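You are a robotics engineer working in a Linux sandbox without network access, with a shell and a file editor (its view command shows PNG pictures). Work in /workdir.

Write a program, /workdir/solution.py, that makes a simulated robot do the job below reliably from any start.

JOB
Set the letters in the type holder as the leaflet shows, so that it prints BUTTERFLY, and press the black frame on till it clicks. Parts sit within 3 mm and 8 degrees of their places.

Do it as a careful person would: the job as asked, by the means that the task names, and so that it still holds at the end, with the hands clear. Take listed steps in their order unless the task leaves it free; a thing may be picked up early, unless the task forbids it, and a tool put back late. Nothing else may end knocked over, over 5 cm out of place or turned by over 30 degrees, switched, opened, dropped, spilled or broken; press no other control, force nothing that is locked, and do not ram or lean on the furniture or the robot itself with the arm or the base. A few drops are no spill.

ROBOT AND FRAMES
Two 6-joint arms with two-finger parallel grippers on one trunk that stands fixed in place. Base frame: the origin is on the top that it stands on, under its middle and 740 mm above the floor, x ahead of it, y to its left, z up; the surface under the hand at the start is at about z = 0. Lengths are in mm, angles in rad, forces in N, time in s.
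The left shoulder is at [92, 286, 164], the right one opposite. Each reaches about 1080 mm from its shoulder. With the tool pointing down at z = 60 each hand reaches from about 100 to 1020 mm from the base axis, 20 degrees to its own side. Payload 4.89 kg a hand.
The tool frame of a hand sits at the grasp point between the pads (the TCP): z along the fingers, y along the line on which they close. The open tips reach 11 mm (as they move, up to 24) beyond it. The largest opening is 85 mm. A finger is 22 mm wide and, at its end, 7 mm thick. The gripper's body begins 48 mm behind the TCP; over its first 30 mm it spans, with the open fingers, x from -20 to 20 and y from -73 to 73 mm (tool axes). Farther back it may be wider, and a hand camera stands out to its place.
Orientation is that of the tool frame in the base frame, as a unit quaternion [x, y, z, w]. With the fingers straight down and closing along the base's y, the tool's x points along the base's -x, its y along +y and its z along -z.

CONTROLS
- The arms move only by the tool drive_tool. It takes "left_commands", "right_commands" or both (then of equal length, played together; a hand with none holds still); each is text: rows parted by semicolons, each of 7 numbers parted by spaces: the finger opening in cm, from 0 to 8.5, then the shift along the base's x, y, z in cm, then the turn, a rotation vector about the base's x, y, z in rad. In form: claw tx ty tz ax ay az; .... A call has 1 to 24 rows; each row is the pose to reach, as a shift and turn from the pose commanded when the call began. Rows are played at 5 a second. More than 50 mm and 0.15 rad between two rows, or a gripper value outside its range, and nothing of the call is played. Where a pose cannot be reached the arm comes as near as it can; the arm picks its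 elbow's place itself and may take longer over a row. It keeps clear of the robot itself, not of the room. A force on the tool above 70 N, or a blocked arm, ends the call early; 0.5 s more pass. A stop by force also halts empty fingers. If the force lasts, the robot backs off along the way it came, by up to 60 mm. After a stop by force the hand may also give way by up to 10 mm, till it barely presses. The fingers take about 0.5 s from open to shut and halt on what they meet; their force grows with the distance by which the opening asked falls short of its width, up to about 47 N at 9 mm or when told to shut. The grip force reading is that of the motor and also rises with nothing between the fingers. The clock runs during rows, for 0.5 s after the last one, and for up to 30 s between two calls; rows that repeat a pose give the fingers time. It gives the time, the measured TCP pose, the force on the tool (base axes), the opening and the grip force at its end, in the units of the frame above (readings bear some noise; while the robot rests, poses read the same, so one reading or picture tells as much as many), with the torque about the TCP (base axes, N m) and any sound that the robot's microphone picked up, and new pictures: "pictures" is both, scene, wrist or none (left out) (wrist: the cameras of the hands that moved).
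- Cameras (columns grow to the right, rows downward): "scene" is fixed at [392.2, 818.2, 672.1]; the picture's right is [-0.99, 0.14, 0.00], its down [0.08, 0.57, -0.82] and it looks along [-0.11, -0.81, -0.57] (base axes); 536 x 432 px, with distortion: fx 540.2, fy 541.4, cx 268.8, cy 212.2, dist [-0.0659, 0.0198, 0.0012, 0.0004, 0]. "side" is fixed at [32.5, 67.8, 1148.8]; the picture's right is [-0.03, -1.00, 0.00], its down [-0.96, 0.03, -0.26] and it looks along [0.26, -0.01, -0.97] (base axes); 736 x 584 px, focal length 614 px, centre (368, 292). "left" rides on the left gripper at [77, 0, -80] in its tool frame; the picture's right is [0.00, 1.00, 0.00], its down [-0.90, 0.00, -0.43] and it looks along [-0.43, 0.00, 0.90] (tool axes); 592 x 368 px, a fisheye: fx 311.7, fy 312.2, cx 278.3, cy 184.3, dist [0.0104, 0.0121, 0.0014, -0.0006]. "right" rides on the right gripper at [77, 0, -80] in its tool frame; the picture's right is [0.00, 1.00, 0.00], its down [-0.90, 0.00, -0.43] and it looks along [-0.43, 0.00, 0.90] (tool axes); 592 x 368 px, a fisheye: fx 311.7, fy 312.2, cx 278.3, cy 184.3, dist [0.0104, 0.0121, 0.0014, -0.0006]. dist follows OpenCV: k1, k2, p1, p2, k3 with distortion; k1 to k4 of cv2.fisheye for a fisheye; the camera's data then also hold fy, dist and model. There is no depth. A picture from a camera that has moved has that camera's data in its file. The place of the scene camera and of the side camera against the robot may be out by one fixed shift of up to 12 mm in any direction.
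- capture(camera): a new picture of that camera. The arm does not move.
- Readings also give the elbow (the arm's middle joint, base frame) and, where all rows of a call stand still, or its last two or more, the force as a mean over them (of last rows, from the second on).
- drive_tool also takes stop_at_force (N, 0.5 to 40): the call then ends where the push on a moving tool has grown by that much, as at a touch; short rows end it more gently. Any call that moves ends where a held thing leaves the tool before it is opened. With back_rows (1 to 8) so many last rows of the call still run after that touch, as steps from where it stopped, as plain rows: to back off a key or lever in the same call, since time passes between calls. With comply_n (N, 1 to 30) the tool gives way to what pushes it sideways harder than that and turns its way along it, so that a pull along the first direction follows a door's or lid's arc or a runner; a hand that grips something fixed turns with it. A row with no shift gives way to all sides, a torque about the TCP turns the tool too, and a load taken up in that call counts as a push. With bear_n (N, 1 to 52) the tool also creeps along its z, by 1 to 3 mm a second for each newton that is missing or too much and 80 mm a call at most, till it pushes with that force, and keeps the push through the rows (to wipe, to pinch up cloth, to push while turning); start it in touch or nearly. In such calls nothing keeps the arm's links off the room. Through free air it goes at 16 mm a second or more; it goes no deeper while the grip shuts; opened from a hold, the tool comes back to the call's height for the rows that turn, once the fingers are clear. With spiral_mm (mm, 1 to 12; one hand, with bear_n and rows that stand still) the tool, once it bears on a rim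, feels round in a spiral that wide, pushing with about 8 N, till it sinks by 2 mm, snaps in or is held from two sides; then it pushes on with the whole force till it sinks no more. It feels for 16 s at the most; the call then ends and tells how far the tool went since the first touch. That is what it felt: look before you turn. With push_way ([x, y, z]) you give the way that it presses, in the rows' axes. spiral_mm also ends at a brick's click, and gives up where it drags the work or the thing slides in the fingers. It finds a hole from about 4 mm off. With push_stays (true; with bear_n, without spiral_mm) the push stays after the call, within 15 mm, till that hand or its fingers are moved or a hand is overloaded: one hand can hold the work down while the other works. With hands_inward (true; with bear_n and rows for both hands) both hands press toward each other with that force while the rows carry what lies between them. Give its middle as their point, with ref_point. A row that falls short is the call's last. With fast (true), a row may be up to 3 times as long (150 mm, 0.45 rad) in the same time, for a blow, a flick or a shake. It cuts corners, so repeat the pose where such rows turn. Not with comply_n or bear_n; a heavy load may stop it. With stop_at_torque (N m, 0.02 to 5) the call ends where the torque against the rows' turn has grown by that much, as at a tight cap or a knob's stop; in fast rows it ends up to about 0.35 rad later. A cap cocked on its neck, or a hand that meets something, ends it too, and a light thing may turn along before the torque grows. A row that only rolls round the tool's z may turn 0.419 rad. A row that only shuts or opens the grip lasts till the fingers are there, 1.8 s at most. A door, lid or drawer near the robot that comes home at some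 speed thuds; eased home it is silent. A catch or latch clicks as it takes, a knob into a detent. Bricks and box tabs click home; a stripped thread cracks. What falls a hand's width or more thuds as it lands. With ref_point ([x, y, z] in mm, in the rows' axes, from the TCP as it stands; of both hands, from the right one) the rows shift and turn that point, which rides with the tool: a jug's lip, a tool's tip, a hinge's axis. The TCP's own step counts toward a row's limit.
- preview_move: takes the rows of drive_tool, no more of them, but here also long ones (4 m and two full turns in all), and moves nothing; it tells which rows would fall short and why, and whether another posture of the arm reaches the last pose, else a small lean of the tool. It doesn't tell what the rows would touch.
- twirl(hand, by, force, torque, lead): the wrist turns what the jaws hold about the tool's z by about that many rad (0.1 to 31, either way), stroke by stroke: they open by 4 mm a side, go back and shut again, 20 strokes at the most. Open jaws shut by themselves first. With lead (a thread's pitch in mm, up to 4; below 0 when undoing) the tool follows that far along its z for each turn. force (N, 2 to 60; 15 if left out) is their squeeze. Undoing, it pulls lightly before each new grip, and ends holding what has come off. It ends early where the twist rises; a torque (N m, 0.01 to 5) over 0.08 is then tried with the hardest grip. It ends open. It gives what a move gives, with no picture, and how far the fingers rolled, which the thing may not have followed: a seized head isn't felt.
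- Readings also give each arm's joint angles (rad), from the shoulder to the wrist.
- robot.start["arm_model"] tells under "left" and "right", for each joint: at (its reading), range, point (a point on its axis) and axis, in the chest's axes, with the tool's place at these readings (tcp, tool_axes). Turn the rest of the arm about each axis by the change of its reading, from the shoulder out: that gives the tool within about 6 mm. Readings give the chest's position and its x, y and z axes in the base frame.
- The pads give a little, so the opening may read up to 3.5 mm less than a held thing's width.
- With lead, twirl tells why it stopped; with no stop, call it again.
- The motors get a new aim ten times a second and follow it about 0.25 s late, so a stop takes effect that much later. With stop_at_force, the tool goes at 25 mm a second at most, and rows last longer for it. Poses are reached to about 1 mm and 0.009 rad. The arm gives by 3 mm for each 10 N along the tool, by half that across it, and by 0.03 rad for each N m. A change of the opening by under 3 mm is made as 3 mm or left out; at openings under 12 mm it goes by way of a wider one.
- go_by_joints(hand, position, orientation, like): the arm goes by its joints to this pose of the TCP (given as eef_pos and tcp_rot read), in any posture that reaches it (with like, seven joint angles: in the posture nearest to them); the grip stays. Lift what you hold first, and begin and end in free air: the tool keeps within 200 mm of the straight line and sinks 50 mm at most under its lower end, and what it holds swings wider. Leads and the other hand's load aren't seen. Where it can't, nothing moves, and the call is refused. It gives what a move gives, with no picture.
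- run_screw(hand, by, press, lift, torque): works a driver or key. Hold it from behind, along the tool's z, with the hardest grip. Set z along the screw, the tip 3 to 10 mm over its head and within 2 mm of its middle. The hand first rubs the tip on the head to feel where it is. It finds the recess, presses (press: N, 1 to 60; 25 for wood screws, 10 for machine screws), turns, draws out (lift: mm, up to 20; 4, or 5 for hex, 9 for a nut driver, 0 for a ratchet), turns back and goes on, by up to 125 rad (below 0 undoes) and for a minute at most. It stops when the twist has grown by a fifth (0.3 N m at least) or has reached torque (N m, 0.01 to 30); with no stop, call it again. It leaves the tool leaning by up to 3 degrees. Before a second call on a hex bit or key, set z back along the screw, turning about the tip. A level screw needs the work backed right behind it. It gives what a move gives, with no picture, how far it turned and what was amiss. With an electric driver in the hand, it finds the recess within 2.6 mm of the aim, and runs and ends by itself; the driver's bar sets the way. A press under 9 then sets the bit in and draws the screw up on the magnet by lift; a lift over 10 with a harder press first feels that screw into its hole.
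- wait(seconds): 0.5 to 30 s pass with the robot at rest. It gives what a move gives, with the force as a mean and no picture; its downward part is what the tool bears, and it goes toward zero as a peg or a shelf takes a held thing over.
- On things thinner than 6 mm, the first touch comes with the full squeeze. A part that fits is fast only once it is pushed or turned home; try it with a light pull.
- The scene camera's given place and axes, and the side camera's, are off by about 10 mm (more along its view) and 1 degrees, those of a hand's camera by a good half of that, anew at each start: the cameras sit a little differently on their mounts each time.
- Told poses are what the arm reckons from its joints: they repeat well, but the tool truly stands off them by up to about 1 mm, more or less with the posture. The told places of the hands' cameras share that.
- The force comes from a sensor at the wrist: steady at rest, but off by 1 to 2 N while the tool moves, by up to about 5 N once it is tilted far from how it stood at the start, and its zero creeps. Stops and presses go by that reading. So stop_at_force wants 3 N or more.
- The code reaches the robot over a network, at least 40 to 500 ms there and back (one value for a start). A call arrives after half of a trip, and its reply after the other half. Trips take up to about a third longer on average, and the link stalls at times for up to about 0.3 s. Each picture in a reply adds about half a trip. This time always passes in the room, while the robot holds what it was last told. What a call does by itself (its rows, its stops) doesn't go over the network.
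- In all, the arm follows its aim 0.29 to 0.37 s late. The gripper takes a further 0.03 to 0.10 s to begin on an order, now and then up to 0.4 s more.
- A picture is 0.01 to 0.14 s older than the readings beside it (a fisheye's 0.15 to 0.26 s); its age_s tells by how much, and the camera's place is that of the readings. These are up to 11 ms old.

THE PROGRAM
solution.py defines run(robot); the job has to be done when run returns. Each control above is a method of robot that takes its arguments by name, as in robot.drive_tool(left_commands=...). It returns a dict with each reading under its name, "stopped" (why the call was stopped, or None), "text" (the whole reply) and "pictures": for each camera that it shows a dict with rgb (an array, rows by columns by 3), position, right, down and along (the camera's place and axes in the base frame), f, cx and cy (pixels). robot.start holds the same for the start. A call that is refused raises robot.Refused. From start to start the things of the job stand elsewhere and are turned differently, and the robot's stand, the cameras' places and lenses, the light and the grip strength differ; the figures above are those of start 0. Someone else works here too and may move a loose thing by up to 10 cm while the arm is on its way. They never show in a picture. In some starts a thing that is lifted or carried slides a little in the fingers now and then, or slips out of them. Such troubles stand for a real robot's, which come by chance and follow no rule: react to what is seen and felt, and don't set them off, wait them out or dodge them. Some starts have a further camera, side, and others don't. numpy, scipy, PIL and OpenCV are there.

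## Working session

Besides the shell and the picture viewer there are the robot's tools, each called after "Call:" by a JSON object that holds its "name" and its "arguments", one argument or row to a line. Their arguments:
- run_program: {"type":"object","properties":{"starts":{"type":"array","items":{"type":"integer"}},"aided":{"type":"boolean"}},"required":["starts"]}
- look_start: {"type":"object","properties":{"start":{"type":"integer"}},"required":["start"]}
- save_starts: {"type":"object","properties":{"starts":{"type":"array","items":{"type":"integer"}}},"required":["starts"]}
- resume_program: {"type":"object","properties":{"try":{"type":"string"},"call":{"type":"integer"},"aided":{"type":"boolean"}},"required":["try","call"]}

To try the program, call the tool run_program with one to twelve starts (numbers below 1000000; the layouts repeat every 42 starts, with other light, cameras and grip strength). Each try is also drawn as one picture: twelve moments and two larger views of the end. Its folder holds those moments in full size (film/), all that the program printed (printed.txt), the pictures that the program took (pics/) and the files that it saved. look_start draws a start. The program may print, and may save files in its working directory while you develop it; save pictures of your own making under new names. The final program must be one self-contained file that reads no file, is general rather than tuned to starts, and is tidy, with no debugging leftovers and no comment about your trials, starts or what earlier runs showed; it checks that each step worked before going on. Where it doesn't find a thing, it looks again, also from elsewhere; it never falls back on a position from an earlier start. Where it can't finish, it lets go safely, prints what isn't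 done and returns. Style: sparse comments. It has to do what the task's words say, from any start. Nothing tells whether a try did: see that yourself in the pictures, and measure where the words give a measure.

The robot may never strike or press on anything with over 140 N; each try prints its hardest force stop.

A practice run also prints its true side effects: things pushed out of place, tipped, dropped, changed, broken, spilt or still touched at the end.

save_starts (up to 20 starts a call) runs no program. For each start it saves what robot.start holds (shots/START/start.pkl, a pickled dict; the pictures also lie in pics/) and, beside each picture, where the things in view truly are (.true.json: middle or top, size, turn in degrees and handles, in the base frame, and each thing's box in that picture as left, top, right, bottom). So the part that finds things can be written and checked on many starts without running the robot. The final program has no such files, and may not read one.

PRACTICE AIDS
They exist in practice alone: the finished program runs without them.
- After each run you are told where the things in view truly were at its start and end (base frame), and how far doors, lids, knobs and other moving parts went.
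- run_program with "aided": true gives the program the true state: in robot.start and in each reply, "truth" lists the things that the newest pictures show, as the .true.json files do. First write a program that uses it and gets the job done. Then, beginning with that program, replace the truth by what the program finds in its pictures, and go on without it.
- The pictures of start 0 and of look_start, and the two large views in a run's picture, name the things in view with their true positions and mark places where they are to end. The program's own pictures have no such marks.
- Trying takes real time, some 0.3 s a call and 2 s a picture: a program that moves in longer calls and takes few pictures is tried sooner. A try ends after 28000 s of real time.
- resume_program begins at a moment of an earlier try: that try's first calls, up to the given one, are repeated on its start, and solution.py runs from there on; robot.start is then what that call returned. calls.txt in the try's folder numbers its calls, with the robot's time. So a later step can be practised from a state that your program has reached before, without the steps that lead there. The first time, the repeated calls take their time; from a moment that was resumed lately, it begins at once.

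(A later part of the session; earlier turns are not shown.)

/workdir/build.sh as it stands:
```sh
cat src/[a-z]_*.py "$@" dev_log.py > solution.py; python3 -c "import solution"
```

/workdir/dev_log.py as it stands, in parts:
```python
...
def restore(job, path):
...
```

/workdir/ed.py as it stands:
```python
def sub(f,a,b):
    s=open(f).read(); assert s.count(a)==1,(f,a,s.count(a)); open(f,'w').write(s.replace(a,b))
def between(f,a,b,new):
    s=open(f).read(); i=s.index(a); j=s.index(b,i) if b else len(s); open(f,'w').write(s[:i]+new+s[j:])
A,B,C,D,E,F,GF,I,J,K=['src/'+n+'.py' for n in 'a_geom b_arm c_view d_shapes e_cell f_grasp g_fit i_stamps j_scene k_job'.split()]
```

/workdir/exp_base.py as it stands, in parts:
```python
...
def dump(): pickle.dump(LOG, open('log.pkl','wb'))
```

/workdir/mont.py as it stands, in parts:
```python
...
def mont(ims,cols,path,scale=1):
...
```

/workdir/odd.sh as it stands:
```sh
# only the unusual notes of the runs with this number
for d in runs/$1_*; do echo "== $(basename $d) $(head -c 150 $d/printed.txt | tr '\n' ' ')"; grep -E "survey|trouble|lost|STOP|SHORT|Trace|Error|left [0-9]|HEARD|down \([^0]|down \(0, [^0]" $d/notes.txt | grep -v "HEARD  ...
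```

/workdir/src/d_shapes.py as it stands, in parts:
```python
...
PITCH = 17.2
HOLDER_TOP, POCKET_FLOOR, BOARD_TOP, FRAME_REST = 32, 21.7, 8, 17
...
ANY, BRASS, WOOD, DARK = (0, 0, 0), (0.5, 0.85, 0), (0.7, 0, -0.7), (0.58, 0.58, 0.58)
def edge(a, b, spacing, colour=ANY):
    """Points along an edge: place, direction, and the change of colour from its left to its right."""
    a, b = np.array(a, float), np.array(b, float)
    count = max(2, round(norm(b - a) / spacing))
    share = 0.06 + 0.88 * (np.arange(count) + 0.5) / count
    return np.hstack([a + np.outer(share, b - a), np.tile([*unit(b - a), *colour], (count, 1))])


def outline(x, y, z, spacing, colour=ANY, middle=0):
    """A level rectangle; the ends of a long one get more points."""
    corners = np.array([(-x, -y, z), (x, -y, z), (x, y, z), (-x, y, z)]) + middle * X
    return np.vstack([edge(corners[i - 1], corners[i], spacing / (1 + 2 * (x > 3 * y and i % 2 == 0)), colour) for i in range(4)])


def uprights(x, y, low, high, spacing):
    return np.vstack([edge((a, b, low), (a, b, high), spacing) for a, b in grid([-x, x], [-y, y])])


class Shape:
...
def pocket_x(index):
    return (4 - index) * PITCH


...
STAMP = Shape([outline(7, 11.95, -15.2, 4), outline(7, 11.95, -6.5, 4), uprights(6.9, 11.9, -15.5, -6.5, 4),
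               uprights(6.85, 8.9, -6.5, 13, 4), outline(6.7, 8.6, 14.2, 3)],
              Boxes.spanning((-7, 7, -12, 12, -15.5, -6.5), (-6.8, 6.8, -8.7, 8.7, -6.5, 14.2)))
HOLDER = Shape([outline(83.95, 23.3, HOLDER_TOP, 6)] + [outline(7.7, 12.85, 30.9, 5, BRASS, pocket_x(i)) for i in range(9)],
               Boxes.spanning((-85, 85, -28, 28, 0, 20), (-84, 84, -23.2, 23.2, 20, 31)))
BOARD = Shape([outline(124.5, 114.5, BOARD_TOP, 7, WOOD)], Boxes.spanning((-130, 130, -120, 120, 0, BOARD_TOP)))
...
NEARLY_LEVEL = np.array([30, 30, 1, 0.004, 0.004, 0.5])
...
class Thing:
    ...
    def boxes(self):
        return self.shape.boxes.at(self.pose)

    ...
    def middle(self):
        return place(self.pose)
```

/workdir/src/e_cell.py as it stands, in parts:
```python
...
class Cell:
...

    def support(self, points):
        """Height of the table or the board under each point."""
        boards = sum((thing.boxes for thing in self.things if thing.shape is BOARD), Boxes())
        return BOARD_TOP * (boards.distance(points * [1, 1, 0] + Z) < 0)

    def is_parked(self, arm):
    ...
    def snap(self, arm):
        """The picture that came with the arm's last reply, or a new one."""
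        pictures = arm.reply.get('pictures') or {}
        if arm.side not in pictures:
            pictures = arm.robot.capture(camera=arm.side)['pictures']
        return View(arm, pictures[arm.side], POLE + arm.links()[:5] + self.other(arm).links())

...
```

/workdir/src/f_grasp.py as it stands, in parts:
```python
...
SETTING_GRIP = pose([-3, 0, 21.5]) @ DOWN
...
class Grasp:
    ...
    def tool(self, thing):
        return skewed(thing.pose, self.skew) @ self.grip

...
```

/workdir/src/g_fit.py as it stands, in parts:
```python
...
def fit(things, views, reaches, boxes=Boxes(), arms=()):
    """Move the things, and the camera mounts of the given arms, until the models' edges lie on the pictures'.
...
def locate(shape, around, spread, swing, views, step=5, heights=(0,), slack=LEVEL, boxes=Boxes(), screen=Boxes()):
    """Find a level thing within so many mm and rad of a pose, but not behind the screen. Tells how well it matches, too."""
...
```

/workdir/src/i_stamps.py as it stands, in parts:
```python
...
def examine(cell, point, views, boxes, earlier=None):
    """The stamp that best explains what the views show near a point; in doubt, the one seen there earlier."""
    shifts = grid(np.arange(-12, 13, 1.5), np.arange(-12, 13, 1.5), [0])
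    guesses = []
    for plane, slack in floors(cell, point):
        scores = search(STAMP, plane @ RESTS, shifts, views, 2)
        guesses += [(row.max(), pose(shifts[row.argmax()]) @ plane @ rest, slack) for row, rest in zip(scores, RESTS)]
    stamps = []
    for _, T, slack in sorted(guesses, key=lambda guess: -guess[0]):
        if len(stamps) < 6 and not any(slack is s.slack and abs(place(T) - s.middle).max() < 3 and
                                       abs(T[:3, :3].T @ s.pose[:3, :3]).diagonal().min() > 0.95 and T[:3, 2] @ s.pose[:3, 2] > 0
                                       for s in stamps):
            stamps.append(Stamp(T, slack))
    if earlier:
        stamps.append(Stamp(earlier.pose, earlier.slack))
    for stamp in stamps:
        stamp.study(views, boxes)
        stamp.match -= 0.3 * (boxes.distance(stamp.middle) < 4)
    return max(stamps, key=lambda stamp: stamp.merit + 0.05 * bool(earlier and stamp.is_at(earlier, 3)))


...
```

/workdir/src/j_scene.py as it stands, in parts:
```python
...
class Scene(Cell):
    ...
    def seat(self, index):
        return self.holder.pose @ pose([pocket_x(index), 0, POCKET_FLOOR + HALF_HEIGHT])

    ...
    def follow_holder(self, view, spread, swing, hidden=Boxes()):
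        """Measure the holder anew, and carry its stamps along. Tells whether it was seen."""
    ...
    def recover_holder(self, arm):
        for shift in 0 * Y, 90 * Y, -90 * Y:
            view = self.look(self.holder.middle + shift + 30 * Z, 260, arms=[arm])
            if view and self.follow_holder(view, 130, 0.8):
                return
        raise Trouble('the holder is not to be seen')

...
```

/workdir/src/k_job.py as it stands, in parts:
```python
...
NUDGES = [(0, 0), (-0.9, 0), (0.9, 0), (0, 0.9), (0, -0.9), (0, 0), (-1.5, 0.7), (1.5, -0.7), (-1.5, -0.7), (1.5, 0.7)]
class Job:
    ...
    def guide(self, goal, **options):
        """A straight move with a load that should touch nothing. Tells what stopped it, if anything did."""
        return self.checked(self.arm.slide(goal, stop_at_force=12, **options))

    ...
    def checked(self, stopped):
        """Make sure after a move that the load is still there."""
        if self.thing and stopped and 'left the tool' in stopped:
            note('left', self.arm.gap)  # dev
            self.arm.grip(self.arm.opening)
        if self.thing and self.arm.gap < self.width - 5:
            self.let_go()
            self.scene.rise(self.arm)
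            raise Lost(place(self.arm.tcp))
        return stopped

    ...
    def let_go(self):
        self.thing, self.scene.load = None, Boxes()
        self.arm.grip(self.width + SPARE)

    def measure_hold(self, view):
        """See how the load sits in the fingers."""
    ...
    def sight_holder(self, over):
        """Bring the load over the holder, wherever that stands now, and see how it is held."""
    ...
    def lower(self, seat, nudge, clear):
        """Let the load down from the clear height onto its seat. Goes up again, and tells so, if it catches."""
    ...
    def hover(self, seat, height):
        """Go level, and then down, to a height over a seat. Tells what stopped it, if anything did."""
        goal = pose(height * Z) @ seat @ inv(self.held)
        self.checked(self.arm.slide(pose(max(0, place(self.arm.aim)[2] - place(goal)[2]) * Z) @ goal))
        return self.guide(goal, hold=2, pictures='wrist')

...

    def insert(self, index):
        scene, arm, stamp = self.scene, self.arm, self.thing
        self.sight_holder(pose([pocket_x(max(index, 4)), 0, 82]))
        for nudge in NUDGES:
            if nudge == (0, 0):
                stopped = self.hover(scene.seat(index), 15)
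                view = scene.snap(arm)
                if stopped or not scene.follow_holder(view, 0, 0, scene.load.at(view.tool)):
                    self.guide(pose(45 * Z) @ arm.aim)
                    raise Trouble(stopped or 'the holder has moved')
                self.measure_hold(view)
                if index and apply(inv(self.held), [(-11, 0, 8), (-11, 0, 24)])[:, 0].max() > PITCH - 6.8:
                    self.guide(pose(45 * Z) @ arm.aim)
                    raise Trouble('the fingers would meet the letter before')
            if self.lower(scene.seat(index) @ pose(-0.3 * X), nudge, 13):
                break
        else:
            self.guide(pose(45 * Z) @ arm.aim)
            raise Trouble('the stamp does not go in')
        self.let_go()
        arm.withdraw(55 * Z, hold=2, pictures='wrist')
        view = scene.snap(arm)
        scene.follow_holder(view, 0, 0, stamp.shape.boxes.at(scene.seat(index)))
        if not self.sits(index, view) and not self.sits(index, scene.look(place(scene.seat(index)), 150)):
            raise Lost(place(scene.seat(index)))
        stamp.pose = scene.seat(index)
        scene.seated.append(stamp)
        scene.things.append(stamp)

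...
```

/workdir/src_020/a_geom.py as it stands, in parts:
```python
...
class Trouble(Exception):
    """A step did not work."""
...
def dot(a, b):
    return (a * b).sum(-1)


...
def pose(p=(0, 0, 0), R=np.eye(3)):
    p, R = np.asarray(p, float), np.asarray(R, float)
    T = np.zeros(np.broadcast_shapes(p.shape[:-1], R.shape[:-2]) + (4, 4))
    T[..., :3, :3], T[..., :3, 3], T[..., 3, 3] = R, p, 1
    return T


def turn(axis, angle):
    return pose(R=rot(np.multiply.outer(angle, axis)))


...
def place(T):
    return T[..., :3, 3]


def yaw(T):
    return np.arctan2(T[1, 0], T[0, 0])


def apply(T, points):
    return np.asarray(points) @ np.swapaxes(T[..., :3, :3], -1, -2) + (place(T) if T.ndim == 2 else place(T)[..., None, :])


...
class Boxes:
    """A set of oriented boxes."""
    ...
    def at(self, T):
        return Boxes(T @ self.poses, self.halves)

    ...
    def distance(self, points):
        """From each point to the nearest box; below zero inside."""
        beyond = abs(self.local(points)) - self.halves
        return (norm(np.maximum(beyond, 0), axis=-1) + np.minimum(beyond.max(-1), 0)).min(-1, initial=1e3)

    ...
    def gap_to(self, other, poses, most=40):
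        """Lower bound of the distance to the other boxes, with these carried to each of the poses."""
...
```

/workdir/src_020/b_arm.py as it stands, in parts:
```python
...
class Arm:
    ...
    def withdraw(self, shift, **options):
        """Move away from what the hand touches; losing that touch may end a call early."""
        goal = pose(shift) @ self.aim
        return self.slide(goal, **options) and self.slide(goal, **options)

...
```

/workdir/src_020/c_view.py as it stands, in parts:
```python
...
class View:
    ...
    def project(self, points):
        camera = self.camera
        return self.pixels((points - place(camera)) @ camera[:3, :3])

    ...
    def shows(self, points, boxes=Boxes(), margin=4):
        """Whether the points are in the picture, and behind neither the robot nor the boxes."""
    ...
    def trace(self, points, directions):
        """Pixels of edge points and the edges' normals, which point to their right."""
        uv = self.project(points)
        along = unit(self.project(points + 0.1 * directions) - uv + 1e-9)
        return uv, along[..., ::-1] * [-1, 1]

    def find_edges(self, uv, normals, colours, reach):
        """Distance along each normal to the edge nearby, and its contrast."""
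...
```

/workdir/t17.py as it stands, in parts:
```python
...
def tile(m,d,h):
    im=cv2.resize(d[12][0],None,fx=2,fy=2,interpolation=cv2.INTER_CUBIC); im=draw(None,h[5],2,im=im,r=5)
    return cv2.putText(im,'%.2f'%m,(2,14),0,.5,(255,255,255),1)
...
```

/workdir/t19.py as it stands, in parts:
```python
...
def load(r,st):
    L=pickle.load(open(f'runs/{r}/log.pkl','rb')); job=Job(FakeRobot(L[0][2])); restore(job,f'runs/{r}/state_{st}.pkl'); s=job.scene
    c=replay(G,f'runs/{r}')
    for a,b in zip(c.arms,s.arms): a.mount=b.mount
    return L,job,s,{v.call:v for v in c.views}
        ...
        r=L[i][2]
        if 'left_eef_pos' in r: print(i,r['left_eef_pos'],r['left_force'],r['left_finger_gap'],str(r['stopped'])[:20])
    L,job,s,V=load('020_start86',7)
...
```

View /workdir/v/a.png

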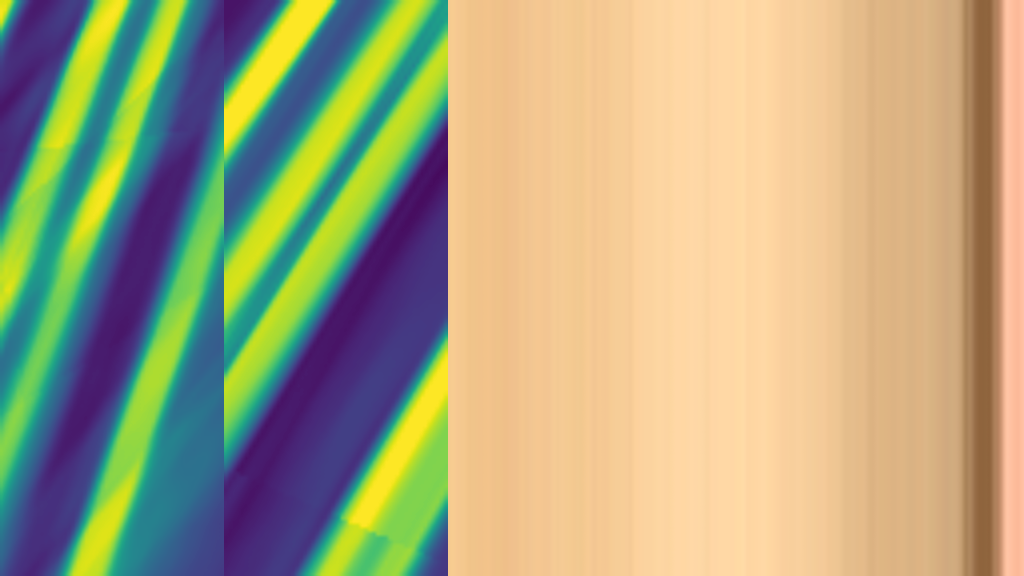

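```bash
cd /workdir && cat > t27.py <<'EOF'
from t19 import *
import itertools
data=[]
for run in ['026_start111','026_start130','026_start135','026_start139','025_start137','025_start116','026_start145','025_start105']:
    L,job,s,V=load(run,'s')
    H=s.holder.pose
    for k,v in V.items():
        if k>70 or norm(v.eye-place(H))>300 or not v.shows(place(H)[None]+30*Z)[0]: continue
        h=Thing(HOLDER,H,NEARLY_LEVEL); m=fit([h],[v],(3,2,1.5))
        if m>0.5: data.append((v,h.pose))
print(len(data))
def est(name,axis,a0,z0,need):
    rows=[];mis=[]
    for v,H in data:
        eye=apply(inv(H),v.eye)
        for sg in 1,-1:
            if sg*eye[axis]<need: continue
            ts=np.arange(-16,17,4.) if axis==0 else np.arange(-70,71,17.5)
            P=np.zeros((len(ts),3)); P[:,axis]=sg*a0; P[:,1-axis]=ts; P[:,2]=z0
            W=apply(H,P); W=W[v.shows(W)]
            if len(W)<4: continue
            uv,n=v.trace(W,np.tile(H[:3,1-axis],(len(W),1)))
            miss,c=v.find_edges(uv,n,np.zeros((len(W),3)),2)
            da=dot(v.project(W+0.1*sg*H[:3,axis])-uv,n)*10; dz=dot(v.project(W+0.1*Z)-uv,n)*10
            if np.median(c)>0.3: rows.append([da.mean(),dz.mean()]); mis.append(np.median(miss))
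    A=np.array(rows); b=np.array(mis)
    sol=least_squares(lambda p:np.append(A@p-b,p*[0.1,0.1]),[0,0],loss='soft_l1',f_scale=0.3).x
    only=np.median(b/A[:,0])
    print(name,len(b),'->',(sol+[a0,z0]).round(2),'rms',np.std(A@sol-b).round(2),'fixed z:',round(a0+only,2))
est('brass bottom end',0,84,21.7,100); est('wood bottom end',0,84.3,0.3,100)
est('brass bottom side',1,23.3,21.7,60); est('wood bottom side',1,27,0.5,60); est('wood top side (near)',1,27,21.7,60); est('wood top side (above)',1,27,21.7,-15)
est('brass top end',0,83.95,32,100);est('brass top side',1,23.3,32,-1000)
EOF
python t27.py
```

```text
111
brass bottom end 12 -> [83.94 21.45] rms 0.48 fixed z: 84.08
wood bottom end 12 -> [84.81  2.5 ] rms 0.34 fixed z: 83.87
brass bottom side 14 -> [22.22 20.55] rms 0.3 fixed z: 22.86
wood bottom side 12 -> [27.18  0.97] rms 0.15 fixed z: 26.93
wood top side (near) 14 -> [25.58 19.27] rms 0.22 fixed z: 27.19
wood top side (above) 202 -> [27.32 21.86] rms 0.42 fixed z: 27.35
brass top end 12 -> [84.62 32.85] rms 0.43 fixed z: 84.15
brass top side 215 -> [23.28 31.89] rms 0.24 fixed z: 23.26
```

```bash
cd /workdir && cat > t28.py <<'EOF'
from t19 import *
import sys
def ends(x,y,z,sp,col=ANY): return np.vstack([edge((s*x,-s*y,z),(s*x,s*y,z),sp,col) for s in (1,-1)])
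H2=Shape([HOLDER.edges,ends(84,21,21.7,3),ends(84.8,21,2.4,3,DARK)],HOLDER.boxes)
H3=Shape([HOLDER.edges,ends(84,21,21.7,3),ends(84.8,21,2.4,3,-np.array(DARK))],HOLDER.boxes)
res=[]
for run in sys.argv[1:]:
    L,job,s,V=load(run,'s')
    for i in range(9):
        try: restore(job,f'runs/{run}/state_{i-1 if i else "s"}.pkl')
        except Exception: break
        s.seated=[t for t in s.things if isinstance(t,Stamp) and s.holder.boxes.distance(t.middle)<8 and abs(t.middle[2]-37)<2]
        c0=pickle.load(open(f'runs/{run}/state_{i-1 if i else "s"}.pkl','rb'))['call']
        try: c1=pickle.load(open(f'runs/{run}/state_{i}.pkl','rb'))['call']
        except Exception: c1=c0+100
        for k,v in V.items():
            loc=apply(inv(s.holder.pose),place(v.tool))
            if c0<k<c1 and abs(loc[1])<5 and abs(loc[0])<90 and loc[2]<110 and L[k][2].get(v.arm.side+'_finger_gap',99)<20:
                load_=STAMP.boxes.at(v.tool@inv(SETTING_GRIP)); hid=sum((t.boxes for t in s.seated),load_)
                row=[i,loc[2]>90,v.arm.side=='left']
                for sh in HOLDER,H2,H3:
                    T0=pose(s.holder.middle*[1,1,0])@turn(Z,yaw(s.holder.pose))
                    h=Thing(sh,T0,NEARLY_LEVEL); m=fit([h],[v],(3,2,1.5),hid)
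                    T=locate(sh,T0,(40,40),0.1,[v],2.8,boxes=load_)[0].pose; g=Thing(sh,T,NEARLY_LEVEL); ch=T@inv(s.holder.pose)
                    m2=fit([g],[v],(3,2,1.5),sum((t.boxes.at(ch) for t in s.seated),load_))
                    row+=[m,(h.middle-s.holder.middle)[1],m2,norm(g.middle-h.middle)]
                res.append(row)
pickle.dump(res,open(f'/tmp/t28_{sys.argv[1]}.pkl','wb'))
EOF
rm -f /tmp/t28_*; (python t28.py 026_start136 026_start111 026_start130 025_start124 &  python t28.py 026_start135 026_start145 025_start137 025_start116; wait) ; cat > t28b.py <<'EOF'
import pickle,glob,numpy as np
np.set_printoptions(suppress=True,precision=2,linewidth=200)
R=np.array(sum((pickle.load(open(f,'rb')) for f in glob.glob('/tmp/t28_*')),[]),float)
for hi in 1,0:
  for name,sel in ('0-5',R[:,0]<6),('6-7',(R[:,0]>5)&(R[:,0]<8)),('8',R[:,0]==8):
    r=R[sel&(R[:,1]==hi)]; print('high' if hi else 'low',name,len(r))
    for j in range((R.shape[1]-3)//4):
        m,dy,m2,d=r[:,3+4*j:7+4*j].T; far=d>2
        print('   ',j,'match min/med %.2f %.2f'%(m.min(),np.median(m)),'dy med/sd %.2f %.2f'%(np.median(dy),1.5*np.median(abs(dy-np.median(dy)))),'alt far',far.sum(),'gain max %.2f'%(m2-m)[far].max(initial=-1))
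EOF
python t28b.py
```

```text
high 0-5 48
    0 match min/med 0.50 0.65 dy med/sd 0.22 0.48 alt far 1 gain max 0.06
    1 match min/med 0.50 0.64 dy med/sd 0.23 0.53 alt far 0 gain max -1.00
    2 match min/med 0.50 0.64 dy med/sd 0.23 0.55 alt far 0 gain max -1.00
high 6-7 17
    0 match min/med 0.32 0.61 dy med/sd -0.12 0.37 alt far 5 gain max 0.26
    1 match min/med 0.30 0.63 dy med/sd -0.08 0.29 alt far 1 gain max 0.40
    2 match min/med 0.29 0.58 dy med/sd -0.04 0.24 alt far 1 gain max 0.31
high 8 10
    0 match min/med 0.33 0.48 dy med/sd -0.44 0.55 alt far 8 gain max 0.09
    1 match min/med 0.46 0.58 dy med/sd -0.45 0.73 alt far 1 gain max 0.01
    2 match min/med 0.35 0.46 dy med/sd -0.54 0.43 alt far 1 gain max 0.01
low 0-5 48
    0 match min/med 0.46 0.62 dy med/sd -0.12 0.49 alt far 20 gain max 0.10
    1 match min/med 0.46 0.61 dy med/sd -0.12 0.44 alt far 21 gain max 0.10
    2 match min/med 0.46 0.60 dy med/sd -0.12 0.49 alt far 21 gain max 0.10
low 6-7 18
    0 match min/med 0.32 0.60 dy med/sd -0.27 0.33 alt far 8 gain max 0.20
    1 match min/med 0.26 0.67 dy med/sd -0.13 0.22 alt far 3 gain max 0.41
    2 match min/med 0.34 0.57 dy med/sd -0.17 0.24 alt far 3 gain max 0.22
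low 8 11
    0 match min/med 0.31 0.41 dy med/sd -0.40 0.34 alt far 11 gain max 0.14
    1 match min/med 0.41 0.57 dy med/sd -0.28 0.48 alt far 4 gain max -0.09
    2 match min/med 0.33 0.41 dy med/sd -0.30 0.41 alt far 4 gain max -0.02
```

```bash
cd /workdir && python - <<'EOF'
from ed import *
sub(D,"""HOLDER = Shape([outline(83.95, 23.3, HOLDER_TOP, 6)] + [outline(7.7, 12.85, 30.9, 5, BRASS, pocket_x(i)) for i in range(9)],
""","""HOLDER = Shape([outline(83.95, 23.3, HOLDER_TOP, 6), ends(84, 21, POCKET_FLOOR, 3), ends(84.8, 21, 2.4, 3, DARK)]
               + [outline(7.7, 12.85, 30.9, 5, BRASS, pocket_x(i)) for i in range(9)],
""")
sub(D,"""def uprights(""","""def ends(x, y, z, spacing, colour=ANY):
    return np.vstack([edge((side * x, -side * y, z), (side * x, side * y, z), spacing, colour) for side in (1, -1)])


def uprights(""")
between(K,"    def insert(self, index):","        self.let_go()\n        arm.withdraw(55",'''    def enter(self, index):
        """Lower the held stamp into its pocket, feeling about if it catches."""
        scene = self.scene
        for nudge in NUDGES:
            if nudge == (0, 0):
                stopped = self.hover(scene.seat(index), 15)
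                view = scene.snap(self.arm)
                if stopped or not scene.follow_holder(view, 0, 0, scene.load.at(view.tool)):
                    raise Trouble(stopped or 'the holder has moved')
                self.measure_hold(view)
                if index and apply(inv(self.held), [(-11, 0, 8), (-11, 0, 24)])[:, 0].max() > PITCH - 6.8:
                    raise Trouble('the fingers would meet the letter before')
            if self.lower(scene.seat(index) @ pose(-0.3 * X), nudge, 13):
                return
        raise Trouble('the stamp does not go in')

    def insert(self, index):
        scene, arm, stamp = self.scene, self.arm, self.thing
        self.sight_holder(pose(82 * Z))
        try:
            self.enter(index)
        except Trouble:
            self.guide(pose(45 * Z) @ arm.aim)
            scene.recover_holder(arm)
            raise
''')
EOF
for r in 111 139; do sed 's/  */ /g' runs/026_start$r/notes.txt | grep -B4 -A5 "grip missed" | cut -c1-130; echo; done
```

```text
73 213s search T ?327,-198:0.55
73 213s > T None [ 327.61 -198.9 6.99] 90 ('right', 0.7, np.int64(9341), -0.55) [190. -40. 7.]
75 218s seen None 0.58 0.00 [-0.28 0.04 0. 0. 0. -0.04]
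77 223s gap 35.60
79 226s trouble the grip missed
80 228s search T ?327,-198:0.62
80 228s > T None [ 327.89 -198.16 6.99] 90 ('right', 0.7, np.int64(21038), -0.3) [ 430. -200. 7.]
83 238s seen None 0.57 0.12 [ 0.5 -0.34 0. -0. -0. 0. ]
85 244s gap 30.70
87 250s hold [0.63 0.58] [ 2.18 1.13 -0.08 0. 0.01 0.01]

66 197s > T T [247.75 217.6 23.43] 0 ('left', 0.7, np.int64(164), 0) [450. 160. 23.5]
68 201s > T T [248.37 216.58 15.5 ] 0 ('left', 0.7, np.int64(164), 0) [450. 160. 23.5]
70 204s seen T 0.57 0.97 [-0.52 0.19 0. -0. 0. 0. ]
72 209s gap 24.00
74 212s trouble the grip missed
75 214s search T F215,-194:0.56 T247,218:0.98
75 214s > T T [247.76 218.19 23.5 ] 0 ('left', 0.7, np.int64(164), 0) [450. 160. 23.5]
77 218s seen T 0.51 0.97 [ 0.32 -0.02 0. 0. 0. 0.01]
79 223s gap 18.00
81 227s hold [0.55 0.56] [-0.36 -0.28 -0.34 0.01 -0. 0. ]
```

```bash
cd /workdir && python - <<'EOF'
from ed import *
sub(I,"""        stamp.match -= 0.3 * (boxes.distance(stamp.middle) < 4)
""","""        stamp.match -= 0.3 * (boxes.distance(stamp.middle) < 4) + 0.12 * (stamp.boxes.gap_to(cell.boards(), pose()[None])[0] < -5)
""")
sub(E,"""    def support(self, points):
        \"\"\"Height of the table or the board under each point.\"\"\"
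        boards = sum((thing.boxes for thing in self.things if thing.shape is BOARD), Boxes())
        return BOARD_TOP * (boards.distance(points * [1, 1, 0] + Z) < 0)
""","""    def boards(self):
        return sum((thing.boxes for thing in self.things if thing.shape is BOARD), Boxes())

    def support(self, points):
        \"\"\"Height of the table or the board under each point.\"\"\"
        return BOARD_TOP * (self.boards().distance(points * [1, 1, 0] + Z) < 0)
""")
EOF
bash build.sh; python -c "import solution"
```

```text
(no output)
```

Call:
{"name": "run_program", "arguments": {
  "starts": [106,107,108,109,110,132]
}}

```text
start 106: the program ran to its end; ended at 568 s after 222 calls; force stops 0; side effects: none; picture: runs/027_start106/film.png
truly, at the start (base frame, mm): letter b stamp middle [446.0, 81.0, 23.0], turned -86.0 degrees; letter u stamp middle [268.0, -448.0, 23.0], turned 160.0 degrees; letter t stamp middle [169.0, 86.0, 15.0], turned -32.0 degrees; letter t stamp middle [453.0, -220.0, 11.0], turned 40.0 degrees; letter e stamp middle [318.0, 96.0, 23.0], turned -15.0 degrees; letter r stamp middle [289.0, 177.0, 23.0], turned -25.0 degrees; letter f stamp middle [216.0, -297.0, 15.0], turned -150.0 degrees; letter l stamp middle [243.0, 130.0, 23.0], turned -38.0 degrees; letter y stamp middle [446.0, 294.0, 7.0], turned 100.0 degrees; clamp frame middle [457.0, -359.0, 21.0], turned -87.0 degrees; stamp leaflet middle [627.0, -97.0, 133.0], turned -90.0 degrees; letter a stamp middle [358.0, 218.0, 23.0], turned -85.0 degrees; letter board middle [364.0, 149.0, 4.0], turned -85.0 degrees; letter p stamp middle [370.0, 79.0, 23.0], turned -78.0 degrees; letter v stamp middle [359.0, -304.0, 23.0], turned -82.0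 degrees; type board middle [377.0, -363.0, 9.0], turned -87.0 degrees
truly, at the end (base frame, mm): letter b stamp middle [316.0, -165.0, 37.0], turned -90.0 degrees; letter u stamp middle [316.0, -148.0, 37.0], turned -90.0 degrees; letter t stamp middle [316.0, -130.0, 37.0], turned -90.0 degrees; letter t stamp middle [316.0, -113.0, 37.0], turned -90.0 degrees; letter e stamp middle [316.0, -96.0, 37.0], turned -90.0 degrees; letter r stamp middle [316.0, -79.0, 37.0], turned -90.0 degrees; letter f stamp middle [317.0, -62.0, 37.0], turned -90.0 degrees; letter l stamp middle [316.0, -44.0, 37.0], turned -91.0 degrees; letter y stamp middle [317.0, -27.0, 37.0], turned -90.0 degrees; clamp frame middle [316.0, -96.0, 36.0], turned -91.0 degrees; type holder middle [316.0, -96.0, 16.0], turned -90.0 degrees; letter p stamp middle [370.0, 79.0, 23.0], turned -78.0 degrees; letter v stamp middle [359.0, -304.0, 23.0], turned -82.0 degrees; letter board middle [364.0, 149.0, 4.0], turned -85.0 degrees; stamp leaflet middle [627.0, -97.0, 133.0], turned -90.0 degrees; type board middle [377.0, -363.0, 9.0], turned -87.0 degrees
BUTTERFLY is set, and the frame has clicked on.
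calls 223 real 677 cpu 83

start 107: the program ran to its end; ended at 690 s after 268 calls; force stops 0; side effects: none; picture: runs/027_start107/film.png
truly, at the start (base frame, mm): letter b stamp middle [317.0, 328.0, 23.0], turned -114.0 degrees; letter u stamp middle [123.0, -272.0, 7.0], turned -116.0 degrees; letter t stamp middle [158.0, 253.0, 23.0], turned -141.0 degrees; letter t stamp middle [250.0, -348.0, 23.0], turned -117.0 degrees; letter e stamp middle [284.0, 112.0, 7.0], turned -1.0 degrees; letter r stamp middle [112.0, 138.0, 15.0], turned -177.0 degrees; letter f stamp middle [140.0, -217.0, 23.0], turned 3.0 degrees; letter l stamp middle [61.0, 229.0, 15.0], turned 26.0 degrees; letter y stamp middle [395.0, 225.0, 23.0], turned 27.0 degrees; clamp frame middle [350.0, -269.0, 21.0], turned -88.0 degrees; stamp leaflet middle [527.0, 3.0, 133.0], turned -90.0 degrees; floral fabric middle [287.0, 530.0, 24.0], its own corners [[220.0, 620.0, 5.0], [161.0, 524.0, 0.0], [300.0, 441.0, 26.0], [410.0, 443.0, 1.0]], 23% lying open; type holder middle [217.0, 3.0, 16.0], turned -90.0 degrees; letter p stamp middle [277.0, 186.0, 23.0], turned -81.0 degrees; letter a stamp middle [271.0, 326.0, 23.0], turned -88.0 degrees; letter v stamp middle [253.0, -212.0, 23.0], turned -83.0 degrees
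truly, at the end (base frame, mm): letter b stamp middle [217.0, -66.0, 37.0], turned -90.0 degrees; letter u stamp middle [218.0, -50.0, 37.0], turned -90.0 degrees; letter t stamp middle [217.0, -15.0, 37.0], turned -91.0 degrees; letter t stamp middle [217.0, -32.0, 37.0], turned -90.0 degrees; letter e stamp middle [217.0, 3.0, 37.0], turned -91.0 degrees; letter r stamp middle [218.0, 19.0, 37.0], turned -90.0 degrees; letter f stamp middle [218.0, 37.0, 37.0], turned -91.0 degrees; letter l stamp middle [218.0, 54.0, 37.0], turned -91.0 degrees; letter y stamp middle [218.0, 71.0, 37.0], turned -90.0 degrees; clamp frame middle [218.0, 2.0, 36.0], turned -90.0 degrees; type holder middle [218.0, 2.0, 16.0], turned -90.0 degrees; letter p stamp middle [277.0, 186.0, 23.0], turned -81.0 degrees; letter v stamp middle [213.0, -219.0, 23.0], turned 142.0 degrees; stamp leaflet middle [527.0, 3.0, 133.0], turned -90.0 degrees; letter board middle [274.0, 256.0, 4.0], turned -88.0 degrees; type board middle [270.0, -271.0, 9.0], turned -88.0 degrees
BUTTERFLY is set, and the frame has clicked on.
calls 269 real 814 cpu 96

start 108: the program ran to its end; ended at 567 s after 213 calls; force stops 0; side effects: none; picture: runs/027_start108/film.png
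truly, at the start (base frame, mm): letter b stamp middle [425.0, 254.0, 23.0], turned -103.0 degrees; letter u stamp middle [279.0, -434.0, 23.0], turned 152.0 degrees; letter t stamp middle [236.0, 225.0, 23.0], turned 66.0 degrees; letter t stamp middle [328.0, -209.0, 7.0], turned 140.0 degrees; letter e stamp middle [501.0, 60.0, 15.0], turned 27.0 degrees; letter r stamp middle [286.0, 21.0, 18.0], turned 159.0 degrees; letter f stamp middle [116.0, -277.0, 15.0], turned 32.0 degrees; letter l stamp middle [284.0, 152.0, 23.0], turned -145.0 degrees; letter y stamp middle [472.0, 239.0, 23.0], turned -93.0 degrees; clamp frame middle [453.0, -362.0, 21.0], turned -88.0 degrees; stamp leaflet middle [630.0, -107.0, 133.0], turned -89.0 degrees; floral fabric middle [387.0, 430.0, 24.0], its own corners [[320.0, 520.0, 5.0], [261.0, 424.0, 0.0], [400.0, 341.0, 26.0], [510.0, 343.0, 1.0]], 23% lying open; letter a stamp middle [357.0, 228.0, 23.0], turned -90.0 degrees; letter board middle [357.0, 158.0, 4.0], turned -90.0 degrees; letter p stamp middle [357.0, 88.0, 23.0], turned -83.0 degrees; type holder middle [317.0, -97.0, 16.0], turned -90.0 degrees
truly, at the end (base frame, mm): letter b stamp middle [317.0, -166.0, 37.0], turned -90.0 degrees; letter u stamp middle [317.0, -149.0, 37.0], turned -90.0 degrees; letter t stamp middle [317.0, -132.0, 37.0], turned -90.0 degrees; letter t stamp middle [318.0, -115.0, 37.0], turned -90.0 degrees; letter e stamp middle [318.0, -97.0, 37.0], turned -90.0 degrees; letter r stamp middle [317.0, -80.0, 37.0], turned -90.0 degrees; letter f stamp middle [318.0, -63.0, 37.0], turned -89.0 degrees; letter l stamp middle [317.0, -46.0, 37.0], turned -90.0 degrees; letter y stamp middle [317.0, -29.0, 37.0], turned -90.0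 degrees; clamp frame middle [317.0, -98.0, 36.0], turned -90.0 degrees; type holder middle [317.0, -98.0, 16.0], turned -90.0 degrees; letter p stamp middle [357.0, 88.0, 23.0], turned -83.0 degrees; letter v stamp middle [356.0, -305.0, 23.0], turned -83.0 degrees; stamp leaflet middle [630.0, -107.0, 133.0], turned -89.0 degrees; letter board middle [357.0, 158.0, 4.0], turned -90.0 degrees; type board middle [373.0, -364.0, 9.0], turned -88.0 degrees
BUTTERFLY is set, and the frame has clicked on.
calls 214 real 679 cpu 83

start 109: the program ran to its end; ended at 564 s after 212 calls; force stops 0; side effects: none; picture: runs/027_start109/film.png
truly, at the start (base frame, mm): letter b stamp middle [449.0, 115.0, 23.0], turned -108.0 degrees; letter u stamp middle [228.0, -476.0, 23.0], turned 152.0 degrees; letter t stamp middle [255.0, 186.0, 23.0], turned -115.0 degrees; letter t stamp middle [422.0, -220.0, 15.0], turned 147.0 degrees; letter e stamp middle [302.0, 32.0, 23.0], turned 33.0 degrees; letter r stamp middle [236.0, 228.0, 23.0], turned -175.0 degrees; letter f stamp middle [197.0, -228.0, 15.0], turned -28.0 degrees; letter l stamp middle [178.0, 38.0, 7.0], turned -26.0 degrees; letter y stamp middle [478.0, 179.0, 15.0], turned 69.0 degrees; clamp frame middle [417.0, -379.0, 21.0], turned -92.0 degrees; stamp leaflet middle [634.0, -39.0, 133.0], turned -90.0 degrees; type holder middle [317.0, -97.0, 16.0], turned -90.0 degrees; floral fabric middle [387.0, 430.0, 24.0], its own corners [[320.0, 520.0, 5.0], [261.0, 424.0, 0.0], [400.0, 341.0, 26.0], [510.0, 343.0, 1.0]], 23% lying open; letter v stamp middle [324.0, -316.0, 23.0], turned -87.0 degrees; letter a stamp middle [314.0, 230.0, 23.0], turned -76.0 degrees; letter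 p stamp middle [347.0, 94.0, 23.0], turned -69.0 degrees
truly, at the end (base frame, mm): letter b stamp middle [317.0, -166.0, 37.0], turned -90.0 degrees; letter u stamp middle [317.0, -149.0, 37.0], turned -90.0 degrees; letter t stamp middle [317.0, -131.0, 37.0], turned -90.0 degrees; letter t stamp middle [317.0, -114.0, 37.0], turned -90.0 degrees; letter e stamp middle [317.0, -97.0, 37.0], turned -90.0 degrees; letter r stamp middle [317.0, -80.0, 37.0], turned -90.0 degrees; letter f stamp middle [317.0, -63.0, 37.0], turned -90.0 degrees; letter l stamp middle [317.0, -46.0, 37.0], turned -91.0 degrees; letter y stamp middle [317.0, -28.0, 37.0], turned -90.0 degrees; clamp frame middle [317.0, -97.0, 36.0], turned -90.0 degrees; type holder middle [317.0, -97.0, 16.0], turned -90.0 degrees; letter p stamp middle [347.0, 94.0, 23.0], turned -69.0 degrees; letter v stamp middle [324.0, -316.0, 23.0], turned -87.0 degrees; letter board middle [330.0, 162.0, 4.0], turned -76.0 degrees; stamp leaflet middle [634.0, -39.0, 133.0], turned -90.0 degrees; type board middle [337.0, -376.0, 9.0], turned -92.0 degrees
BUTTERFLY is set, and the frame has clicked on.
calls 213 real 684 cpu 78

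start 110: the program ran to its end; ended at 548 s after 197 calls; force stops 0; side effects: none; picture: runs/027_start110/film.png
truly, at the start (base frame, mm): letter b stamp middle [444.0, 98.0, 23.0], turned 116.0 degrees; letter u stamp middle [179.0, -447.0, 15.0], turned 41.0 degrees; letter t stamp middle [287.0, 44.0, 23.0], turned 166.0 degrees; letter t stamp middle [307.0, -365.0, 23.0], turned 15.0 degrees; letter e stamp middle [482.0, 159.0, 23.0], turned -18.0 degrees; letter r stamp middle [140.0, 68.0, 15.0], turned -67.0 degrees; letter f stamp middle [285.0, -237.0, 23.0], turned 42.0 degrees; letter l stamp middle [258.0, 261.0, 23.0], turned -55.0 degrees; letter y stamp middle [529.0, 268.0, 11.0], turned 102.0 degrees; clamp frame middle [434.0, -362.0, 21.0], turned -95.0 degrees; stamp leaflet middle [625.0, -30.0, 133.0], turned -89.0 degrees; letter a stamp middle [354.0, 225.0, 23.0], turned -88.0 degrees; letter v stamp middle [344.0, -295.0, 23.0], turned -90.0 degrees; floral fabric middle [387.0, 430.0, 24.0], its own corners [[320.0, 520.0, 5.0], [261.0, 424.0, 0.0], [400.0, 341.0, 26.0], [510.0, 343.0, 1.0]], 23% lying open; letter board middle [356.0, 155.0, 4.0], turned -88.0 degrees; type holder middle [317.0, -97.0, 16.0], turned -90.0 degrees
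truly, at the end (base frame, mm): letter b stamp middle [317.0, -165.0, 37.0], turned -90.0 degrees; letter u stamp middle [317.0, -148.0, 37.0], turned -90.0 degrees; letter t stamp middle [317.0, -114.0, 37.0], turned -91.0 degrees; letter t stamp middle [317.0, -131.0, 37.0], turned -90.0 degrees; letter e stamp middle [317.0, -97.0, 37.0], turned -91.0 degrees; letter r stamp middle [317.0, -80.0, 37.0], turned -90.0 degrees; letter f stamp middle [317.0, -63.0, 37.0], turned -90.0 degrees; letter l stamp middle [317.0, -46.0, 37.0], turned -90.0 degrees; letter y stamp middle [317.0, -28.0, 37.0], turned -90.0 degrees; clamp frame middle [317.0, -97.0, 36.0], turned -90.0 degrees; type holder middle [317.0, -97.0, 16.0], turned -90.0 degrees; letter p stamp middle [359.0, 85.0, 23.0], turned -81.0 degrees; letter v stamp middle [344.0, -295.0, 23.0], turned -90.0 degrees; letter board middle [356.0, 155.0, 4.0], turned -88.0 degrees; stamp leaflet middle [625.0, -30.0, 133.0], turned -89.0 degrees; type board middle [355.0, -356.0, 9.0], turned -95.0 degrees
BUTTERFLY is set, and the frame has clicked on.
calls 198 real 666 cpu 75

start 132: the program ran to its end; ended at 643 s after 234 calls; force stops 0; side effects: none; picture: runs/027_start132/film.png
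truly, at the start (base frame, mm): letter b stamp middle [345.0, 269.0, 23.0], turned 141.0 degrees; letter u stamp middle [162.0, -354.0, 15.0], turned -103.0 degrees; letter t stamp middle [199.0, 255.0, 23.0], turned 134.0 degrees; letter t stamp middle [281.0, -385.0, 23.0], turned 100.0 degrees; letter e stamp middle [244.0, 104.0, 23.0], turned -124.0 degrees; letter r stamp middle [238.0, 258.0, 23.0], turned 1.0 degrees; letter f stamp middle [205.0, -260.0, 23.0], turned -22.0 degrees; letter l stamp middle [102.0, 128.0, 15.0], turned 165.0 degrees; letter y stamp middle [433.0, 100.0, 23.0], turned -119.0 degrees; clamp frame middle [387.0, -302.0, 21.0], turned -90.0 degrees; stamp leaflet middle [576.0, -68.0, 133.0], turned -89.0 degrees; letter v stamp middle [292.0, -242.0, 23.0], turned -85.0 degrees; type holder middle [267.0, -47.0, 16.0], turned -90.0 degrees; type board middle [307.0, -302.0, 9.0], turned -90.0 degrees; floral fabric middle [337.0, 480.0, 24.0], its own corners [[270.0, 570.0, 5.0], [211.0, 474.0, 0.0], [350.0, 391.0, 26.0], [460.0, 393.0, 1.0]], 23% lying open; letter p stamp middle [307.0, 138.0, 23.0], turned -83.0 degrees
truly, at the end (base frame, mm): letter b stamp middle [267.0, -116.0, 37.0], turned -90.0 degrees; letter u stamp middle [267.0, -98.0, 37.0], turned -90.0 degrees; letter t stamp middle [267.0, -82.0, 37.0], turned -90.0 degrees; letter t stamp middle [267.0, -64.0, 37.0], turned -90.0 degrees; letter e stamp middle [267.0, -47.0, 37.0], turned -89.0 degrees; letter r stamp middle [267.0, -29.0, 37.0], turned -90.0 degrees; letter f stamp middle [267.0, -12.0, 37.0], turned -90.0 degrees; letter l stamp middle [267.0, 5.0, 37.0], turned -90.0 degrees; letter y stamp middle [267.0, 22.0, 37.0], turned -90.0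 degrees; clamp frame middle [267.0, -47.0, 36.0], turned -90.0 degrees; type holder middle [267.0, -47.0, 16.0], turned -90.0 degrees; letter p stamp middle [307.0, 138.0, 23.0], turned -83.0 degrees; letter v stamp middle [292.0, -242.0, 23.0], turned -85.0 degrees; stamp leaflet middle [576.0, -68.0, 133.0], turned -89.0 degrees; letter board middle [307.0, 208.0, 4.0], turned -90.0 degrees; type board middle [307.0, -302.0, 9.0], turned -90.0 degrees
BUTTERFLY is set, and the frame has clicked on.
calls 235 real 743 cpu 74
```

```bash
cd /workdir && bash odd.sh 027 100 9; python - <<'EOF'
import pickle,numpy as np
from t19 import *
L=pickle.load(open('runs/027_start107/log.pkl','rb'))
for st in ['s',0,1,2,3,4,5,6,7,8]:
    S=pickle.load(open(f'runs/027_start107/state_{st}.pkl','rb'))
    print(st,S['call'],[(t[4].get('letter'),t[4]['pose'][:3,3].round().tolist()) for t in S['things'] if t[0]=='Stamp' and (t[4].get('letter') in ('V',None) or norm(t[4]['pose'][:2,3]-[213,-219])<20)])
d=[(round(float(norm(np.array(r[s+'_eef_pos'])-[253,-212,40]))),i,s) for i,(n,k,r) in enumerate(L) if 'left_eef_pos' in r for s in ('left','right')]
print(sorted(d)[:5])
EOF
```

```text
== 027_start106 BUTTERFLY is set, and the frame has clicked on. calls 223 real 677 cpu 83 
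36 118s survey [316.89 -96.79 0.05] [ 456.8 -358.74 16.89] True APEVRTLFTBUY
48 174s down (-0.9, 0) [-0.67 0.19 2.32]
146 402s down (-0.9, 0) [-0.92 0.53 9.06]
155 414s down (0, -0.9) [ 0.18 -0.69 -0.14]
189 501s down (-0.9, 0) [-0.35 -0.03 8.21]
198 513s down (0, -0.9) [ 0.24 -0.53 -0.19]
220 565s STOP stopped in row 1 (right hand): the held thing left the tool; the commanded pose is now
== 027_start107 BUTTERFLY is set, and the frame has clicked on. calls 269 real 814 cpu 96 
33 94s survey [217.27 3.01 -0.04] [ 349.8 -269.05 16.74] True TTPAVYRBFL??
77 232s trouble no clear way for the arm
81 235s trouble no clear way for the arm
84 235s trouble no clear way for the arm
212 566s down (-0.9, 0) [-0.47 -0.34 1.72]
227 602s down (-0.9, 0) [-0.43 0.99 8.1 ]
241 635s STOP stopped in row 5 (right hand): the held thing left the tool; the commanded pose is now
241 635s left 32.80
244 639s lost [ 240.1 -111.3 120.4]
== 027_start108 BUTTERFLY is set, and the frame has clicked on. calls 214 real 679 cpu 83 
31 92s survey [317.92 -97.38 0.02] [ 453.4 -362.33 16.89] True VAUPYLFEBT?R
== 027_start109 BUTTERFLY is set, and the frame has clicked on. calls 213 real 684 cpu 78 
31 92s survey [317.18 -96.84 -0.05] [ 417.13 -378.73 16.87] True ATPYRVTBUFE?
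106 309s down (-0.9, 0) [-1.19 0.71 9.32]
115 321s down (0, -0.9) [-0.08 -0.82 0.53]
211 562s STOP stopped in row 1 (right hand): the held thing left the tool; the commanded pose is now
== 027_start110 BUTTERFLY is set, and the frame has clicked on. calls 198 real 666 cpu 75 
31 94s survey [317.55 -96.92 0.02] [ 434.59 -362.32 16.89] True TVPTFARULBE?
== 027_start132 BUTTERFLY is set, and the frame has clicked on. calls 235 real 743 cpu 74 
29 100s survey [266.96 -47.13 -0. ] [ 386.92 -301.98 16.91] True ETPTAYLVRBFU
47 172s trouble no clear way for the arm
50 172s trouble no clear way for the arm
67 218s STOP stopped in row 4 (left hand): the held thing left the tool; the commanded pose is now t
67 218s left 8.30
70 223s lost [338.4 -85.9 120.5]
85 263s down (-0.9, 0) [-0.35 0.37 1.33]
90 275s trouble no room for the fingers
130 380s down (-0.9, 0) [-0.94 -0.41 8.92]
s 33 [('V', [253.0, -212.0, 23.0]), (None, [284.0, 112.0, 7.0]), (None, [123.0, -272.0, 7.0])]
0 57 [('V', [253.0, -212.0, 23.0]), (None, [284.0, 112.0, 7.0]), (None, [123.0, -272.0, 7.0])]
1 119 [('V', [253.0, -212.0, 23.0])]
2 130 [('V', [253.0, -212.0, 23.0])]
3 146 [('V', [253.0, -212.0, 23.0])]
4 169 [('V', [253.0, -212.0, 23.0])]
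5 184 [('V', [253.0, -212.0, 23.0])]
6 196 [('V', [253.0, -212.0, 23.0])]
7 214 [('V', [253.0, -212.0, 23.0])]
8 232 [('V', [253.0, -212.0, 23.0])]
[(48, 250, 'right'), (48, 251, 'right'), (63, 249, 'right'), (63, 252, 'right'), (80, 247, 'right')]
```

```bash
cd /workdir && sed 's/  */ /g' runs/027_start107/notes.txt | awk '$1>=236' | cut -c1-130; python - <<'EOF'
from t19 import *
L,job,s,V=load('027_start107',8)
ks=[k for k in V if 236<k<254]; print(ks)
ims=[V[k].rgb[:,:,::-1].copy() for k in ks[:6]]
for im,k in zip(ims,ks): cv2.putText(im,str(k),(5,20),0,0.7,(0,255,255),2)
mont(ims,2,'v/a.png')
EOF
```

```text
237 625s frame 0.61 [-0.24 -0.34 -0.05 0. -0. -0. ]
239 630s gap 41.90
241 635s STOP stopped in row 5 (right hand): the held thing left the tool; the commanded pose is now the
241 635s left 32.80
244 639s lost [ 240.1 -111.3 120.4]
245 641s frame search 0.72 [ 269.23 -166.72 9.05]
247 650s frame settled [0.49 0.69 0.48 0.36 0.17 0.63 0.51] [ 269.47 -167.37 8.02]
247 650s > frame [ 269.47 -167.37 8.02] -1.40 ('right', 0.7, 0, 0)
249 654s frame 0.67 [-0.28 0.41 -0.05 0. 0. -0.01]
251 659s gap 41.90
254 665s holder 0.71 [ 0.44 0.01 -0.83 -0. 0. -0. ]
254 665s holder 0.72 [ 0.44 0.02 -0.82 -0. 0. -0. ]
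254 665s hold [0.81 0.81] [ 0.04 0.07 -0.46 -0. -0. 0. ]
258 674s down (0, 0) [0.1 0. 1.48]
264 683s press 20 [218.4 2.8 65.1] [-2.5 -3.2 19.2] 
265 686s HEARD snap
265 686s press 35 [218.9 2.4 63.9] [-2.5 -7.4 32.9] snap
267 688s STOP stopped in row 1 (right hand): the held thing left the tool; the commanded pose is now the
[237, 241, 245, 247, 249]
```

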